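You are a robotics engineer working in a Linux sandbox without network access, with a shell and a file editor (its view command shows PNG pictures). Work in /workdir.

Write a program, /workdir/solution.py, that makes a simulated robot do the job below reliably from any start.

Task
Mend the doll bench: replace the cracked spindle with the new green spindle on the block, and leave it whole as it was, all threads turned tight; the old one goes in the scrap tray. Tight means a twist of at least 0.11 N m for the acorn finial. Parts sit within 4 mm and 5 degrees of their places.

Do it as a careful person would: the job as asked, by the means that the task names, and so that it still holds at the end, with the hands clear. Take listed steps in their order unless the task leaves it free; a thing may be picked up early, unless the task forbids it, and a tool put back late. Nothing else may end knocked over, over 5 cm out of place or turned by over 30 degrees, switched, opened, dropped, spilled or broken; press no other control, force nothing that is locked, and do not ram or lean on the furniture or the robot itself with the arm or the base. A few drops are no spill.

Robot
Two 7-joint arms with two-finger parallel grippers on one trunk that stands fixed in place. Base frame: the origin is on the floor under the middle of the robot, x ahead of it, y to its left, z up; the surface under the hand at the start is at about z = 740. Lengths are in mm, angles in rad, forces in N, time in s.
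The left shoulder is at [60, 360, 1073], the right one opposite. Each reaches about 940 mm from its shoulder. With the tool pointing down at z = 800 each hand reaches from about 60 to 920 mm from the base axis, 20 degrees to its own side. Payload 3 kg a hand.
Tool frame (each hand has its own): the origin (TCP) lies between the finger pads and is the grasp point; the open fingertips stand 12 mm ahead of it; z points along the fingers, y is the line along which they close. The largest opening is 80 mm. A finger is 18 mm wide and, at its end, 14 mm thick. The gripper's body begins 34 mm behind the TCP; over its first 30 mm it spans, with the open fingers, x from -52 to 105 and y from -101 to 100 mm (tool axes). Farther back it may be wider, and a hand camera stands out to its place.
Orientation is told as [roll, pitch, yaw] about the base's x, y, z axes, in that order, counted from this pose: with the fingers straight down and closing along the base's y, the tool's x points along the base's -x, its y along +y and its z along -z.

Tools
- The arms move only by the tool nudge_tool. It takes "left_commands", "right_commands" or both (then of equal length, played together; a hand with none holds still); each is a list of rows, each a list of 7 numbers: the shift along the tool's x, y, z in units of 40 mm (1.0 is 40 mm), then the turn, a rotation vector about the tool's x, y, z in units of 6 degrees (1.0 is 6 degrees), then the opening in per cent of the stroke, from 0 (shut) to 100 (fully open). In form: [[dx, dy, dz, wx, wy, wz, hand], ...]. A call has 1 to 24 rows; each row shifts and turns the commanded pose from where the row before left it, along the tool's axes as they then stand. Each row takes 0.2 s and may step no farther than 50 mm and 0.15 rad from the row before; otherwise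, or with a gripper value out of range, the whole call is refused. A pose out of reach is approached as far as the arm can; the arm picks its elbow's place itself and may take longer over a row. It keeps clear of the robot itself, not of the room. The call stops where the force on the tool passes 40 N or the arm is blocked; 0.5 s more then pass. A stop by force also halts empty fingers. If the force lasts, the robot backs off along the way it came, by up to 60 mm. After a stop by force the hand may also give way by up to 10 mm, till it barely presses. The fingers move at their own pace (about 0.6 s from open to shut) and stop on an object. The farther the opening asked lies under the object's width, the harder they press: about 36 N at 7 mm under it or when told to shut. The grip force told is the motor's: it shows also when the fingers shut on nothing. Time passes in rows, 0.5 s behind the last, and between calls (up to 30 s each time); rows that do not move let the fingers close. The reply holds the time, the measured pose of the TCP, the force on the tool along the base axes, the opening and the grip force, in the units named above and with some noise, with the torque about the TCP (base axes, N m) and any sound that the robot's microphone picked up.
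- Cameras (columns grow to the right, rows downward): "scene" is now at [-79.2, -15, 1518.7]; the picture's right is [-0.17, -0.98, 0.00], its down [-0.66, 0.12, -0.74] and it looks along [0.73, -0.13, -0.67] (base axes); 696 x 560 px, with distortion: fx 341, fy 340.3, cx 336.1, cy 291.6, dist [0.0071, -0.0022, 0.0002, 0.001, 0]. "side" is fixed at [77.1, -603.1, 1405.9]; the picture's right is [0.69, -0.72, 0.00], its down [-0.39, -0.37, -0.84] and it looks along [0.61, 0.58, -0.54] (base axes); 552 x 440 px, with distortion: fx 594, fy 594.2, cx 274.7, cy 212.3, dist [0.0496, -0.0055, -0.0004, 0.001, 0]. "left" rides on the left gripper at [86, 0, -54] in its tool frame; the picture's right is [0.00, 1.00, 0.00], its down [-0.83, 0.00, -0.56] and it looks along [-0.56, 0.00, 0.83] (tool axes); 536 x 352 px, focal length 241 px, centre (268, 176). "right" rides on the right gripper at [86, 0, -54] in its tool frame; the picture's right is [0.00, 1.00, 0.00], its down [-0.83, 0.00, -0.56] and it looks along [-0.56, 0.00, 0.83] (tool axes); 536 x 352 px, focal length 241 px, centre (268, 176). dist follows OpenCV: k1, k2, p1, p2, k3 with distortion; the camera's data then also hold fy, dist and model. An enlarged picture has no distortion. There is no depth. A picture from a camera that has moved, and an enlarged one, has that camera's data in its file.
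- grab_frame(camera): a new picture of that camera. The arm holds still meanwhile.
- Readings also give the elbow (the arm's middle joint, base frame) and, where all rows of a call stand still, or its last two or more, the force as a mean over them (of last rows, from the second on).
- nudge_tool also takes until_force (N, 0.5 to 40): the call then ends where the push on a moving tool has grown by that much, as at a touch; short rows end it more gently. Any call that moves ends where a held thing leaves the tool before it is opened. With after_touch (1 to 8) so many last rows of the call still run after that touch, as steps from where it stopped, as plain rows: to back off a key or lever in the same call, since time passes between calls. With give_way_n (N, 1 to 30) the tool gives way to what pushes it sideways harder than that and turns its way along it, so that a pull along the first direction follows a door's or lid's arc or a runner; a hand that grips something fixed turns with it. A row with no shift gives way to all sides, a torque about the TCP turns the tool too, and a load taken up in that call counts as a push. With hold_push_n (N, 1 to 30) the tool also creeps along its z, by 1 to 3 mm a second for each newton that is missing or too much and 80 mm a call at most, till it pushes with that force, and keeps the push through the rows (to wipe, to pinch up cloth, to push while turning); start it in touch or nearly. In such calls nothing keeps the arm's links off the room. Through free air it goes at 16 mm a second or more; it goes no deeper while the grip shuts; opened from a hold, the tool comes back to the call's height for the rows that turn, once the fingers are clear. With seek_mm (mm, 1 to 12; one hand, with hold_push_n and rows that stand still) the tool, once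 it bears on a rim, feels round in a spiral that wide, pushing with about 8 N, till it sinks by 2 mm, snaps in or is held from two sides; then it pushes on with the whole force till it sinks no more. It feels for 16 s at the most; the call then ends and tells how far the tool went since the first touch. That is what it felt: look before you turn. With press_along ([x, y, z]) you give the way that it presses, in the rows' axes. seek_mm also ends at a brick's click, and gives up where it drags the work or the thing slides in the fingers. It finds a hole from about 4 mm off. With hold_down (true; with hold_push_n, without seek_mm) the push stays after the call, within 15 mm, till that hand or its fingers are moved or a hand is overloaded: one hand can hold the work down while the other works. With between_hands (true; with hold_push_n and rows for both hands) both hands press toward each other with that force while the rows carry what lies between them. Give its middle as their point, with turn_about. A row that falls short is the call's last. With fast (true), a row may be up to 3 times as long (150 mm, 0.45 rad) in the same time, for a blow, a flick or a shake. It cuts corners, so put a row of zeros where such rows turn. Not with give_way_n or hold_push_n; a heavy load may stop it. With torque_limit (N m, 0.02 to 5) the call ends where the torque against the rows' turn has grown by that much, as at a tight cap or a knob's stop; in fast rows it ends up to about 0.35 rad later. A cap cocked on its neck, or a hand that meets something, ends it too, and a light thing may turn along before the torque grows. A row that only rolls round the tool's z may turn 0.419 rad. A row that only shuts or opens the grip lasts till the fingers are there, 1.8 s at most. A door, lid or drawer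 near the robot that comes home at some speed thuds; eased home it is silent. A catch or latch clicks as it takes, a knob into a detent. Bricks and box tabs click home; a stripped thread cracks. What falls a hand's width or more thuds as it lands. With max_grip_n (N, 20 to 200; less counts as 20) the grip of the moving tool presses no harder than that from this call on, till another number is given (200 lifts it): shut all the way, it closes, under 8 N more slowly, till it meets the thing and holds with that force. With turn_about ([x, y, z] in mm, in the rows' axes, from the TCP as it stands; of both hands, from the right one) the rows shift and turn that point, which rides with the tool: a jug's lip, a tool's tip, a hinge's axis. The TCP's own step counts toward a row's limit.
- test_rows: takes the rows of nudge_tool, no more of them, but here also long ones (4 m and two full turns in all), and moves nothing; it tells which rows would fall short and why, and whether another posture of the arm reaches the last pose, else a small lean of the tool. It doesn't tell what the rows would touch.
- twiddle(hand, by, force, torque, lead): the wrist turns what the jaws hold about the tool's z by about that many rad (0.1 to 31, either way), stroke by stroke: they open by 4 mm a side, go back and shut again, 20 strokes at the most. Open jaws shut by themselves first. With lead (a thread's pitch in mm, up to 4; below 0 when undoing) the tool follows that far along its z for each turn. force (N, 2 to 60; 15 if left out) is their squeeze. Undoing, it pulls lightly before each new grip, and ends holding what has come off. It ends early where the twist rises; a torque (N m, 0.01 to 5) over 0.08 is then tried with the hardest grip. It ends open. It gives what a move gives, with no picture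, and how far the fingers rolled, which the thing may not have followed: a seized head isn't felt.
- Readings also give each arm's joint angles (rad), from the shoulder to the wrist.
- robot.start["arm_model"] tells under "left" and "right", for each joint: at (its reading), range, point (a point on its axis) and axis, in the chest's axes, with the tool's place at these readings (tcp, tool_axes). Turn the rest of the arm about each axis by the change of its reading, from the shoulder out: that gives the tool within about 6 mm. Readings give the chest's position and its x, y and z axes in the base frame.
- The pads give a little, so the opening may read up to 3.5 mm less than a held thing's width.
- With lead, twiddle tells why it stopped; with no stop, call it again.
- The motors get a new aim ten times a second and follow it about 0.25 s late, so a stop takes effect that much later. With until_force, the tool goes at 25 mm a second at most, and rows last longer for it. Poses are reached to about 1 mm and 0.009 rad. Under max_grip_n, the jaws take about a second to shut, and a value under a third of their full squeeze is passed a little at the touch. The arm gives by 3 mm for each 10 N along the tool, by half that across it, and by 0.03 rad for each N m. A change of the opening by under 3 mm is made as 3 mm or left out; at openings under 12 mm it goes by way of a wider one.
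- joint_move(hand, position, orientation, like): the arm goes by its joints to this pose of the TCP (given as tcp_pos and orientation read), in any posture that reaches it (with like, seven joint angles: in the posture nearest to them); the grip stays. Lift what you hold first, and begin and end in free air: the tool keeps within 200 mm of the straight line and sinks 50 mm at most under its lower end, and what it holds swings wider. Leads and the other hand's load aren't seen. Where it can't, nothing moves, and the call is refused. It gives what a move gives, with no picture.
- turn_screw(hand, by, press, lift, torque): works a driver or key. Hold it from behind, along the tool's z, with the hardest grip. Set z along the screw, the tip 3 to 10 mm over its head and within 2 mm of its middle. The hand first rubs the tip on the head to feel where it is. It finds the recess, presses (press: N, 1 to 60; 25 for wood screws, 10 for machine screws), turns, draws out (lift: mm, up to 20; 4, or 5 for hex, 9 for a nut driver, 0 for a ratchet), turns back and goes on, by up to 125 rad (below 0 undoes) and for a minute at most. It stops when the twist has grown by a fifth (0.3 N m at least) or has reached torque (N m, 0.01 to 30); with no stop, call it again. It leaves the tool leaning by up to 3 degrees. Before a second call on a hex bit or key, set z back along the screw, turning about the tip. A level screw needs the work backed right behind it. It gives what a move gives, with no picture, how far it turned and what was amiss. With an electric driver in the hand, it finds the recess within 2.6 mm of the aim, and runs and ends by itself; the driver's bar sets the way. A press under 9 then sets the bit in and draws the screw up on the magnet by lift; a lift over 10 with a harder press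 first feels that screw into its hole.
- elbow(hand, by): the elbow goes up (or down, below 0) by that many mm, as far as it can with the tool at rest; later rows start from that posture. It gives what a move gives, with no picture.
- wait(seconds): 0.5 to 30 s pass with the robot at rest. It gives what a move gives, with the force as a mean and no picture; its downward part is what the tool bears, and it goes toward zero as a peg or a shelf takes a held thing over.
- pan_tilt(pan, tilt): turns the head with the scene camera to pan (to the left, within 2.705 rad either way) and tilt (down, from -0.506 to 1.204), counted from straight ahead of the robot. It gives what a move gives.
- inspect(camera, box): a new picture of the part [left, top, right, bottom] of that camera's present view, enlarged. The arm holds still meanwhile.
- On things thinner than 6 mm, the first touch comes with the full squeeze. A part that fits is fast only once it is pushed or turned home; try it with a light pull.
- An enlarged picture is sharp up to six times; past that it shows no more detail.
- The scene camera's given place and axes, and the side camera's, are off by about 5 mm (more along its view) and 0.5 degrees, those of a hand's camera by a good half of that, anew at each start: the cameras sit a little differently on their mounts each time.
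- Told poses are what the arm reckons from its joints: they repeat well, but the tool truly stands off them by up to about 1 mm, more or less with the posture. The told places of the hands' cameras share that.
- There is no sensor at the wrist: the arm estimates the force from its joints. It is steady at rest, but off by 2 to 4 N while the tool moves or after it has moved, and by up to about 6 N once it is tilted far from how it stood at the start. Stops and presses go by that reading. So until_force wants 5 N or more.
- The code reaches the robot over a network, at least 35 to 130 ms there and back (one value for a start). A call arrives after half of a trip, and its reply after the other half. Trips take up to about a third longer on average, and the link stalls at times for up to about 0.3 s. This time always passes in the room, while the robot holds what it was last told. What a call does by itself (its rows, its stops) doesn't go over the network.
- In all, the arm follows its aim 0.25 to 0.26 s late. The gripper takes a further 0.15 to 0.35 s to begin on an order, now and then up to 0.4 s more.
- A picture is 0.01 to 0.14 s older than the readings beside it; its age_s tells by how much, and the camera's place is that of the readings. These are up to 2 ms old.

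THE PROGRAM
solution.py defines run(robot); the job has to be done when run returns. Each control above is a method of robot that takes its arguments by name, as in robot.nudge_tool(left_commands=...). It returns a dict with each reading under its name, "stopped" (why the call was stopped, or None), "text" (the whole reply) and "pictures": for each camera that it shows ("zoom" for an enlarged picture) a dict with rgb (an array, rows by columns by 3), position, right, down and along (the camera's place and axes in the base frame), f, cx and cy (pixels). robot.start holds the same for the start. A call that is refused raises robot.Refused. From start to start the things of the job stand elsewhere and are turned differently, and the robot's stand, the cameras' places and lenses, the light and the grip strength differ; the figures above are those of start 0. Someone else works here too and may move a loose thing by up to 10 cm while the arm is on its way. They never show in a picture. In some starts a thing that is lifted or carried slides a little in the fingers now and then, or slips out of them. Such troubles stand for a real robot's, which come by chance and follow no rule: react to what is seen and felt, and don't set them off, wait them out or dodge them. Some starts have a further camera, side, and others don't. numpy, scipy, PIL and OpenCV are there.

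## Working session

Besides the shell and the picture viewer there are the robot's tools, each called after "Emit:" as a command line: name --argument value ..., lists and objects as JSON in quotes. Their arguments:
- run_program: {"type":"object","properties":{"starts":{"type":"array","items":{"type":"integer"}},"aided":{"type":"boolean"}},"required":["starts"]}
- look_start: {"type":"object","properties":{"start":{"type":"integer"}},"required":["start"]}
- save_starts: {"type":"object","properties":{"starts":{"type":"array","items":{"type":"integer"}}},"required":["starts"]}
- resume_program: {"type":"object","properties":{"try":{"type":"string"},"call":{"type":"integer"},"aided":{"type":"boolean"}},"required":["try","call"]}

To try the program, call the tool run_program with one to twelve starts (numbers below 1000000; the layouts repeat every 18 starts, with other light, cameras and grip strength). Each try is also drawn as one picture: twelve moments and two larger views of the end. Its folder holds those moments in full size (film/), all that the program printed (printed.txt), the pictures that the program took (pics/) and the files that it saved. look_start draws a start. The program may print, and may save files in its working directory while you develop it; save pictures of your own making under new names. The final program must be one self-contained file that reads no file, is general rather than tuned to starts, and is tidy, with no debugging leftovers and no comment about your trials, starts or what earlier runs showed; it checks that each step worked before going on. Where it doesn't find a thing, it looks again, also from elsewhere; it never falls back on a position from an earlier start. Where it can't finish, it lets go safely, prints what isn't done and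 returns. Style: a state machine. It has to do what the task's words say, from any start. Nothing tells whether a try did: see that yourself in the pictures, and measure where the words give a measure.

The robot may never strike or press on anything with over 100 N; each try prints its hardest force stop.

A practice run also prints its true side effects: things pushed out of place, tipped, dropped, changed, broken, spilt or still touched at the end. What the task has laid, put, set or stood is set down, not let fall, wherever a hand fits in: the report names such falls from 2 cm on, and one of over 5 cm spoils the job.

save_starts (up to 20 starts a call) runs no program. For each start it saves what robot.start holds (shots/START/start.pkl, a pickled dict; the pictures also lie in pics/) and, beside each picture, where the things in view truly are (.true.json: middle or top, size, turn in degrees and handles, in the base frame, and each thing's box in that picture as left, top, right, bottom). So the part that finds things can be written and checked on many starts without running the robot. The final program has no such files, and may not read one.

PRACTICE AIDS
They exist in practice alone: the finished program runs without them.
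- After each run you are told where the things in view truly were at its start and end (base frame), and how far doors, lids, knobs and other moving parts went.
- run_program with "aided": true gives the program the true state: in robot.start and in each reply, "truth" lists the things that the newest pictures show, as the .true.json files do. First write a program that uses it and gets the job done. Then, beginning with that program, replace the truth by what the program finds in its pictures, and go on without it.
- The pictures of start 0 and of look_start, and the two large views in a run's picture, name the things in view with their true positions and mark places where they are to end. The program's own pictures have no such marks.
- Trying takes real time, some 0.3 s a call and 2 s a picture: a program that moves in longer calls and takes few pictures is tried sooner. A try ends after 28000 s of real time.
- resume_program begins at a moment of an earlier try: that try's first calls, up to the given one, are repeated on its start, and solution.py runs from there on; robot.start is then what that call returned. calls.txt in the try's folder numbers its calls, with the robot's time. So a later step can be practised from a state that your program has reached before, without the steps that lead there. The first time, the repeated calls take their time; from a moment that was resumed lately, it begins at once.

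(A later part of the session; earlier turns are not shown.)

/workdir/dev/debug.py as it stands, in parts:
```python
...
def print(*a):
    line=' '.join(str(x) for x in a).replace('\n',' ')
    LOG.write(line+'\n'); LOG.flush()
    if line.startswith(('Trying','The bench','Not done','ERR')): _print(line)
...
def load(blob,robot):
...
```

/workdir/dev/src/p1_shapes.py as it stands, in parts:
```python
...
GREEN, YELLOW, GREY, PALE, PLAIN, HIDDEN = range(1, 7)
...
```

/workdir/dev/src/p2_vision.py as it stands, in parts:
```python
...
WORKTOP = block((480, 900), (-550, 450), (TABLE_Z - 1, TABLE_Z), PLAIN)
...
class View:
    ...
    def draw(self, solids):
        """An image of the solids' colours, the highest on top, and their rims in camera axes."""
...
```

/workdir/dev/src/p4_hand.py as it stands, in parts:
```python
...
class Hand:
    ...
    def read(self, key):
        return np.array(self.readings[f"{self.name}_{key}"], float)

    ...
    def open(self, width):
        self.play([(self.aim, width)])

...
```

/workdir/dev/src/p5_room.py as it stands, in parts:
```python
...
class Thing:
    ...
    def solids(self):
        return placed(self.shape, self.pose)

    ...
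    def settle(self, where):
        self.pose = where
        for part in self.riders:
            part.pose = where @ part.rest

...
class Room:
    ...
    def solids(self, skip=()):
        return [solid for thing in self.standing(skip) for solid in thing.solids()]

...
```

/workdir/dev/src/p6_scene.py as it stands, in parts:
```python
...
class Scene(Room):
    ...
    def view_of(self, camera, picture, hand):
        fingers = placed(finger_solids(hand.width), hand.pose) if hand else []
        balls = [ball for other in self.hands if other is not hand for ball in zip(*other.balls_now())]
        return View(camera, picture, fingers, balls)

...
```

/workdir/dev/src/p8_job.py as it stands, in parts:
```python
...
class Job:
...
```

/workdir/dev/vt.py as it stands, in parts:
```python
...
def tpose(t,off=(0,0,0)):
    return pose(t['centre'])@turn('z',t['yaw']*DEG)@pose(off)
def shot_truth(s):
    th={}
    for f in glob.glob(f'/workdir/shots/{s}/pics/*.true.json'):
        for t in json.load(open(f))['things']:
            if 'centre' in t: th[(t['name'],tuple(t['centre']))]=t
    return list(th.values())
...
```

```bash
cd /workdir; ls shots | tr '\n' ' '; cat dev/vt.py; ls dev; grep -h "search \(tray\|block\|bench\)" runs/0[2-5]*_start10*/log.txt | awk '{a[$2]=a[$2]" "substr($4,3)} END{for(k in a)print k,a[k]}'
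```

```text
0 1 10 11 12 13 14 15 16 17 2 3 4 5 6 7 8 9 import sys,pickle,json,glob,time
import numpy as np,cv2
np.set_printoptions(suppress=True,precision=2,linewidth=170)
import os
src=''.join(open(f).read() for f in sorted(glob.glob('/workdir/dev/src/p*.py')))
exec(compile(src,'sol','exec'),globals())
def whole(acorns=True,crest=True,rail=True,skip=None):
    s=list(FRAME)
    for x in SPINDLE_XS:
        if x!=skip: s+=placed(SPINDLE,pose((x,0,SPINDLE_Z)))
    if rail: s+=placed(RAIL,pose((0,0,RAIL_Z)))
    if crest: s+=placed(CREST,pose((0,0,CREST_Z)))
    if acorns:
        for x in POST_XS: s+=placed(ACORN,pose((x,0,ACORN_Z)))
    return s
def overlay(view,rgb,solids,others=(),s=2):
    im=cv2.resize(np.ascontiguousarray(rgb[...,::-1]),None,fx=s,fy=s,interpolation=cv2.INTER_CUBIC)
    m=cv2.resize(view.masked.astype(np.uint8),None,fx=s,fy=s,interpolation=cv2.INTER_NEAREST)
    cs,_=cv2.findContours(m,cv2.RETR_LIST,cv2.CHAIN_APPROX_NONE); cv2.drawContours(im,cs,-1,(255,255,0),1)
    if solids:
        p,n,c=view.outline(solids,list(others)); px=view.pixels(p)
        miss,w=view.edges(px,n,c,3)
        for q,mi,wi in zip(px,miss,w):
            cv2.circle(im,tuple(np.rint(((q+0.5)*s-0.5)*8).astype(int)),8,(255,0,255) if wi>0.5 and abs(mi)<1.5 else (0,0,255),-1,cv2.LINE_AA,3)
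    return im
def grid(ims,cols):
    h=max(i.shape[0] for i in ims); w=max(i.shape[1] for i in ims)
    ims=[np.pad(i,((0,h-i.shape[0]),(0,w-i.shape[1]),(0,0))) for i in ims]
    while len(ims)%cols: ims.append(ims[0]*0)
    return np.vstack([np.hstack(ims[i:i+cols]) for i in range(0,len(ims),cols)])
def tpose(t,off=(0,0,0)):
    return pose(t['centre'])@turn('z',t['yaw']*DEG)@pose(off)
def shot_truth(s):
    th={}
    for f in glob.glob(f'/workdir/shots/{s}/pics/*.true.json'):
        for t in json.load(open(f))['things']:
            if 'centre' in t: th[(t['name'],tuple(t['centre']))]=t
    return list(th.values())
def xyyaw(T): return np.array([T[0,3],T[1,3],heading(T[:3,0])/DEG])
build.py
debug.py
drop.py
e1.py
e10.py
e11.py
e2.py
e3.py
e4.py
e5.py
e6.py
e7.py
e8.py
e9.py
ev.sh
f.sh
fake.py
fv.py
lg.sh
lib0.py
mont.py
off.py
parktest.py
raw.py
rect.py
show.py
src
src_bak_0550
src_bak_1020
src_bak_1330
src_v1
sub.py
sum.sh
t1.py
t10.py
t2.py
t3.py
t4.py
t5.py
t6.py
t7.py
t8.py
t9.py
vt.py
x1.py
x2.py
x3.py
x4.py
x5.py
x6.py
x7.py
block  .77 .94 .72 .92 .89 .93 .81 .81 .85 .76 .85 .85 .83 .88 .9 .83 .83 .84 .9 .96 .86
bench  .69 .62 .84 .76 .0 .07 .13 .22 .09 .12 .15 .15 .14 .21 .08 .12 .17 .17 .47 .73 .73 .6 .6 .12 .67 .65 .59 .62 .58 .48 .77 .51 .64 .62 .9 .66 .6 .43 .76 .14
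tray  .68 .67 .72 .82 .99 .62 .68 .69 .77 .72 .77 .77 .73 .76 .72 .83 .88 .97 .8 .6 .74
```

Emit:
save_starts --starts '[2000,2001,2002,2003,2004,2005,2006,2007,2008,2009,2010,2011,2012,2013,2014,2015,2016,2017,2018,2019]'

```text
shots/2000: start.pkl, pics/000_scene.true.json, pics/000_right.true.json, pics/000_left.true.json, pics/000_side.true.json
shots/2001: start.pkl, pics/000_scene.true.json, pics/000_right.true.json, pics/000_left.true.json, pics/000_side.true.json
shots/2002: start.pkl, pics/000_scene.true.json, pics/000_right.true.json, pics/000_left.true.json, pics/000_side.true.json
shots/2003: start.pkl, pics/000_scene.true.json, pics/000_right.true.json, pics/000_left.true.json, pics/000_side.true.json
shots/2004: start.pkl, pics/000_scene.true.json, pics/000_right.true.json, pics/000_left.true.json, pics/000_side.true.json
shots/2005: start.pkl, pics/000_scene.true.json, pics/000_right.true.json, pics/000_left.true.json, pics/000_side.true.json
shots/2006: start.pkl, pics/000_scene.true.json, pics/000_right.true.json, pics/000_left.true.json, pics/000_side.true.json
shots/2007: start.pkl, pics/000_scene.true.json, pics/000_right.true.json, pics/000_left.true.json, pics/000_side.true.json
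shots/2008: start.pkl, pics/000_scene.true.json, pics/000_right.true.json, pics/000_left.true.json, pics/000_side.true.json
shots/2009: start.pkl, pics/000_scene.true.json, pics/000_right.true.json, pics/000_left.true.json, pics/000_side.true.json
shots/2010: start.pkl, pics/000_scene.true.json, pics/000_right.true.json, pics/000_left.true.json, pics/000_side.true.json
shots/2011: start.pkl, pics/000_scene.true.json, pics/000_right.true.json, pics/000_left.true.json, pics/000_side.true.json
shots/2012: start.pkl, pics/000_scene.true.json, pics/000_right.true.json, pics/000_left.true.json, pics/000_side.true.json
shots/2013: start.pkl, pics/000_scene.true.json, pics/000_right.true.json, pics/000_left.true.json, pics/000_side.true.json
shots/2014: start.pkl, pics/000_scene.true.json, pics/000_right.true.json, pics/000_left.true.json, pics/000_side.true.json
shots/2015: start.pkl, pics/000_scene.true.json, pics/000_right.true.json, pics/000_left.true.json, pics/000_side.true.json
shots/2016: start.pkl, pics/000_scene.true.json, pics/000_right.true.json, pics/000_left.true.json, pics/000_side.true.json
shots/2017: start.pkl, pics/000_scene.true.json, pics/000_right.true.json, pics/000_left.true.json, pics/000_side.true.json
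shots/2018: start.pkl, pics/000_scene.true.json, pics/000_right.true.json, pics/000_left.true.json, pics/000_side.true.json
shots/2019: start.pkl, pics/000_scene.true.json, pics/000_right.true.json, pics/000_left.true.json, pics/000_side.true.json
```

Emit:
save_starts --starts '[2020,2021,2022,2023,2024,2025,2026,2027,2028,2029,2030,2031,2032,2033,2034,2035,2036,2037,2038,2039]'

```text
shots/2020: start.pkl, pics/000_scene.true.json, pics/000_right.true.json, pics/000_left.true.json, pics/000_side.true.json
shots/2021: start.pkl, pics/000_scene.true.json, pics/000_right.true.json, pics/000_left.true.json, pics/000_side.true.json
shots/2022: start.pkl, pics/000_scene.true.json, pics/000_right.true.json, pics/000_left.true.json, pics/000_side.true.json
shots/2023: start.pkl, pics/000_scene.true.json, pics/000_right.true.json, pics/000_left.true.json, pics/000_side.true.json
shots/2024: start.pkl, pics/000_scene.true.json, pics/000_right.true.json, pics/000_left.true.json, pics/000_side.true.json
shots/2025: start.pkl, pics/000_scene.true.json, pics/000_right.true.json, pics/000_left.true.json, pics/000_side.true.json
shots/2026: start.pkl, pics/000_scene.true.json, pics/000_right.true.json, pics/000_left.true.json, pics/000_side.true.json
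shots/2027: start.pkl, pics/000_scene.true.json, pics/000_right.true.json, pics/000_left.true.json, pics/000_side.true.json
shots/2028: start.pkl, pics/000_scene.true.json, pics/000_right.true.json, pics/000_left.true.json, pics/000_side.true.json
shots/2029: start.pkl, pics/000_scene.true.json, pics/000_right.true.json, pics/000_left.true.json, pics/000_side.true.json
shots/2030: start.pkl, pics/000_scene.true.json, pics/000_right.true.json, pics/000_left.true.json, pics/000_side.true.json
shots/2031: start.pkl, pics/000_scene.true.json, pics/000_right.true.json, pics/000_left.true.json, pics/000_side.true.json
shots/2032: start.pkl, pics/000_scene.true.json, pics/000_right.true.json, pics/000_left.true.json, pics/000_side.true.json
shots/2033: start.pkl, pics/000_scene.true.json, pics/000_right.true.json, pics/000_left.true.json, pics/000_side.true.json
shots/2034: start.pkl, pics/000_scene.true.json, pics/000_right.true.json, pics/000_left.true.json, pics/000_side.true.json
shots/2035: start.pkl, pics/000_scene.true.json, pics/000_right.true.json, pics/000_left.true.json, pics/000_side.true.json
shots/2036: start.pkl, pics/000_scene.true.json, pics/000_right.true.json, pics/000_left.true.json, pics/000_side.true.json
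shots/2037: start.pkl, pics/000_scene.true.json, pics/000_right.true.json, pics/000_left.true.json, pics/000_side.true.json
shots/2038: start.pkl, pics/000_scene.true.json, pics/000_right.true.json, pics/000_left.true.json, pics/000_side.true.json
shots/2039: start.pkl, pics/000_scene.true.json, pics/000_right.true.json, pics/000_left.true.json, pics/000_side.true.json
```

Emit:
save_starts --starts '[2040,2041,2042,2043,2044,2045,2046,2047,2048,2049,2050,2051,2052,2053,2054,2055,2056,2057,2058,2059]'

```text
shots/2040: start.pkl, pics/000_scene.true.json, pics/000_right.true.json, pics/000_left.true.json, pics/000_side.true.json
shots/2041: start.pkl, pics/000_scene.true.json, pics/000_right.true.json, pics/000_left.true.json, pics/000_side.true.json
shots/2042: start.pkl, pics/000_scene.true.json, pics/000_right.true.json, pics/000_left.true.json, pics/000_side.true.json
shots/2043: start.pkl, pics/000_scene.true.json, pics/000_right.true.json, pics/000_left.true.json, pics/000_side.true.json
shots/2044: start.pkl, pics/000_scene.true.json, pics/000_right.true.json, pics/000_left.true.json, pics/000_side.true.json
shots/2045: start.pkl, pics/000_scene.true.json, pics/000_right.true.json, pics/000_left.true.json, pics/000_side.true.json
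shots/2046: start.pkl, pics/000_scene.true.json, pics/000_right.true.json, pics/000_left.true.json, pics/000_side.true.json
shots/2047: start.pkl, pics/000_scene.true.json, pics/000_right.true.json, pics/000_left.true.json, pics/000_side.true.json
shots/2048: start.pkl, pics/000_scene.true.json, pics/000_right.true.json, pics/000_left.true.json, pics/000_side.true.json
shots/2049: start.pkl, pics/000_scene.true.json, pics/000_right.true.json, pics/000_left.true.json, pics/000_side.true.json
shots/2050: start.pkl, pics/000_scene.true.json, pics/000_right.true.json, pics/000_left.true.json, pics/000_side.true.json
shots/2051: start.pkl, pics/000_scene.true.json, pics/000_right.true.json, pics/000_left.true.json, pics/000_side.true.json
shots/2052: start.pkl, pics/000_scene.true.json, pics/000_right.true.json, pics/000_left.true.json, pics/000_side.true.json
shots/2053: start.pkl, pics/000_scene.true.json, pics/000_right.true.json, pics/000_left.true.json, pics/000_side.true.json
shots/2054: start.pkl, pics/000_scene.true.json, pics/000_right.true.json, pics/000_left.true.json, pics/000_side.true.json
shots/2055: start.pkl, pics/000_scene.true.json, pics/000_right.true.json, pics/000_left.true.json, pics/000_side.true.json
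shots/2056: start.pkl, pics/000_scene.true.json, pics/000_right.true.json, pics/000_left.true.json, pics/000_side.true.json
shots/2057: start.pkl, pics/000_scene.true.json, pics/000_right.true.json, pics/000_left.true.json, pics/000_side.true.json
shots/2058: start.pkl, pics/000_scene.true.json, pics/000_right.true.json, pics/000_left.true.json, pics/000_side.true.json
shots/2059: start.pkl, pics/000_scene.true.json, pics/000_right.true.json, pics/000_left.true.json, pics/000_side.true.json
```

Emit:
save_starts --starts '[2060,2061,2062,2063,2064,2065,2066,2067,2068,2069,2070,2071,2072,2073,2074,2075,2076,2077,2078,2079]'

```text
shots/2060: start.pkl, pics/000_scene.true.json, pics/000_right.true.json, pics/000_left.true.json, pics/000_side.true.json
shots/2061: start.pkl, pics/000_scene.true.json, pics/000_right.true.json, pics/000_left.true.json, pics/000_side.true.json
shots/2062: start.pkl, pics/000_scene.true.json, pics/000_right.true.json, pics/000_left.true.json, pics/000_side.true.json
shots/2063: start.pkl, pics/000_scene.true.json, pics/000_right.true.json, pics/000_left.true.json, pics/000_side.true.json
shots/2064: start.pkl, pics/000_scene.true.json, pics/000_right.true.json, pics/000_left.true.json, pics/000_side.true.json
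shots/2065: start.pkl, pics/000_scene.true.json, pics/000_right.true.json, pics/000_left.true.json, pics/000_side.true.json
shots/2066: start.pkl, pics/000_scene.true.json, pics/000_right.true.json, pics/000_left.true.json, pics/000_side.true.json
shots/2067: start.pkl, pics/000_scene.true.json, pics/000_right.true.json, pics/000_left.true.json, pics/000_side.true.json
shots/2068: start.pkl, pics/000_scene.true.json, pics/000_right.true.json, pics/000_left.true.json, pics/000_side.true.json
shots/2069: start.pkl, pics/000_scene.true.json, pics/000_right.true.json, pics/000_left.true.json, pics/000_side.true.json
shots/2070: start.pkl, pics/000_scene.true.json, pics/000_right.true.json, pics/000_left.true.json, pics/000_side.true.json
shots/2071: start.pkl, pics/000_scene.true.json, pics/000_right.true.json, pics/000_left.true.json, pics/000_side.true.json
shots/2072: start.pkl, pics/000_scene.true.json, pics/000_right.true.json, pics/000_left.true.json, pics/000_side.true.json
shots/2073: start.pkl, pics/000_scene.true.json, pics/000_right.true.json, pics/000_left.true.json, pics/000_side.true.json
shots/2074: start.pkl, pics/000_scene.true.json, pics/000_right.true.json, pics/000_left.true.json, pics/000_side.true.json
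shots/2075: start.pkl, pics/000_scene.true.json, pics/000_right.true.json, pics/000_left.true.json, pics/000_side.true.json
shots/2076: start.pkl, pics/000_scene.true.json, pics/000_right.true.json, pics/000_left.true.json, pics/000_side.true.json
shots/2077: start.pkl, pics/000_scene.true.json, pics/000_right.true.json, pics/000_left.true.json, pics/000_side.true.json
shots/2078: start.pkl, pics/000_scene.true.json, pics/000_right.true.json, pics/000_left.true.json, pics/000_side.true.json
shots/2079: start.pkl, pics/000_scene.true.json, pics/000_right.true.json, pics/000_left.true.json, pics/000_side.true.json
```

```bash
cd /workdir; cat > dev/t11.py <<'E'
exec(open('/workdir/dev/vt.py').read())
def start_views(s):
    st=pickle.load(open(f'/workdir/shots/{s}/start.pkl','rb'))
    class R: start=st; Refused=KeyError
    job=Job(R); sc=job.scene; th=shot_truth(s)
    g=lambda n:[t for t in th if t['name']==n]
    if not(g('doll bench seat') and g('scrap tray') and g('block')): return None,None,None
    sc.bench.settle(tpose(g('doll bench seat')[0],(0,32.5,-101))); sc.tray.settle(tpose(g('scrap tray')[0],(0,0,-16))); sc.stand.settle(tpose(g('block')[0],(-28,0,-12)))
    vs=[sc.view_of(h.camera,st['pictures'][h.name],h) for h in job.hands]+[sc.view_of(sc.head_camera,st['pictures']['scene'],None)]
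    return job,vs,[st['pictures'][n]['rgb'] for n in('left','right','scene')]
if __name__=='__main__':
  rows=[]
  for s in list(range(18))+list(range(2000,2080)):
    job,vs,rgbs=start_views(s)
    if not job: continue
    sc=job.scene
    for k,(v,rgb) in enumerate(zip(vs,rgbs)):
        lab=v.draw(sc.solids())[0]; free=~v.masked
        near=ndimage.binary_dilation(lab>0,iterations=25)&~ndimage.binary_dilation(lab>0,iterations=7)&free&(v.draw([WORKTOP])[0]>0)
        for c in (GREEN,YELLOW,GREY,PALE):
            m=ndimage.binary_erosion(lab==c,iterations=4 if k<2 else 3)&free
            if m.sum()>60 and near.sum()>200: rows.append((s,k,c,np.median(v.match[c][m]),np.mean(v.match[c][m]),np.mean(v.match[c][near]),np.mean(v.wood[near]),*np.median(rgb[near],0),*np.median(rgb[m],0)))
  rows=np.array(rows); np.save('/tmp/rows.npy',rows)
  for c,n in zip((GREEN,YELLOW,GREY,PALE),'green yellow grey pale'.split()):
    r=rows[rows[:,2]==c]; d=r[:,4]-r[:,5]; print(n,len(r),np.percentile(d,[0,1,3,10,50])); print(r[np.argsort(d)[:4]].round(2).tolist())
  r=rows[rows[:,2]==GREEN]; print('wood',np.percentile(r[:,6],[0,1,3,10,50]), 'bright',np.percentile(r[:,7],[0,3,50,97,100]))
E
python3 dev/t11.py | sed 's/\.0,/,/g; s/\], /\n/g'
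```

```text
green 96 [0.88 0.89 0.9  0.93 0.98]
[[2000, 0, 1, 1, 0.9, 0.02, 0.91, 129, 120, 105, 82, 121, 78.0
[17, 2, 1, 1, 0.91, 0.03, 0.91, 104, 93, 77, 74, 106, 64.0
[2073, 0, 1, 1, 0.89, 0.01, 0.92, 141, 129, 109, 98, 142, 87.0
[2072, 0, 1, 1, 0.94, 0.04, 0.93, 126, 116, 101, 84, 122, 77.0]]
yellow 91 [0.52 0.55 0.67 0.78 0.97]
[[2032, 2, 2, 0.59, 0.52, 0, 1, 107, 96, 83, 146, 121.5, 54.0
[2068, 2, 2, 0.73, 0.56, 0, 1, 108, 100, 85, 152, 130, 56.0
[2000, 0, 2, 0.72, 0.58, 0, 0.91, 129, 120, 105, 163, 142, 64.0
[2000, 2, 2, 1, 0.7, 0, 0.92, 108, 99, 87, 145, 121, 43.0]]
grey 95 [0.53 0.73 0.85 0.9  0.96]
[[2066, 1, 3, 0.63, 0.53, 0, 0.99, 144, 136, 118, 45, 45.5, 45.0
[2074, 1, 3, 1, 0.75, 0, 0.94, 124, 107, 90, 54, 51, 49.0
[4, 1, 3, 1, 0.79, 0, 0.94, 115, 106, 95, 48, 49, 53.0
[2061, 2, 3, 1, 0.87, 0, 0.86, 96, 86, 75, 57, 60, 64.0]]
pale 79 [0.76 0.77 0.77 0.8  0.9 ]
[[2032, 1, 4, 0.86, 0.76, 0, 1, 137, 120, 101, 190, 157, 119.0
[2068, 0, 4, 0.79, 0.77, 0, 1, 150, 136, 124, 213, 185, 153.0
[2068, 1, 4, 0.86, 0.77, 0, 1, 125, 120, 109, 173, 158, 128.0
[2033, 2, 4, 0.92, 0.77, 0, 0.92, 124, 114, 103, 143, 122, 97.0]]
wood [0.76 0.77 0.81 0.86 0.94] bright [ 83.    89.85 124.   150.   161.  ]
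```

```bash
cd /workdir && wc -l dev/src/*.py && cat dev/sub.py && cat dev/build.py
```

```text
   174 dev/src/p1_shapes.py
   330 dev/src/p2_vision.py
   118 dev/src/p3_arms.py
   139 dev/src/p4_hand.py
   219 dev/src/p5_room.py
   186 dev/src/p6_scene.py
   270 dev/src/p7_plans.py
   768 dev/src/p8_job.py
  2204 total
def sub(p,*pairs):
    import glob
    p=glob.glob('/workdir/dev/src/'+p+'*.py')[0]; s=open(p).read()
    for a,b in zip(pairs[::2],pairs[1::2]):
        assert s.count(a)==1,(s.count(a),a)
        s=s.replace(a,b)
    open(p,'w').write(s)
def between(p,start,end,new):
    import glob
    p=glob.glob('/workdir/dev/src/'+p+'*.py')[0]; s=open(p).read()
    a=s.index(start); b=s.index(end,a+1) if end else len(s)
    open(p,'w').write(s[:a]+new+s[b:])
"""build.py [final] [stop=state] [resume=run:call] [exp=file]"""
import sys,glob,base64
src=''.join(open(f).read() for f in sorted(glob.glob('/workdir/dev/src/p*.py')))
a=dict((x.split('=')+[''])[:2] for x in sys.argv[1:])
if 'final' not in a:
    src+='\nSTOP_AT=%r\nRESUME=None\nEXPERIMENT=None\n'%a.get('stop')
    src+='MAXREC=%s\n'%a.get('rec',99)
    if 'resume' in a:
        run,n=a['resume'].split(':'); src+='RESUME=(%d,%r)\n'%(int(n),base64.b64encode(open(f'/workdir/runs/{run}/s{int(n):04d}.bin','rb').read()).decode())
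    src+=open('/workdir/dev/debug.py').read()
    if 'exp' in a: src+=open(a['exp']).read()
open('/workdir/solution.py','w').write(src)
compile(src,'solution.py','exec')
```

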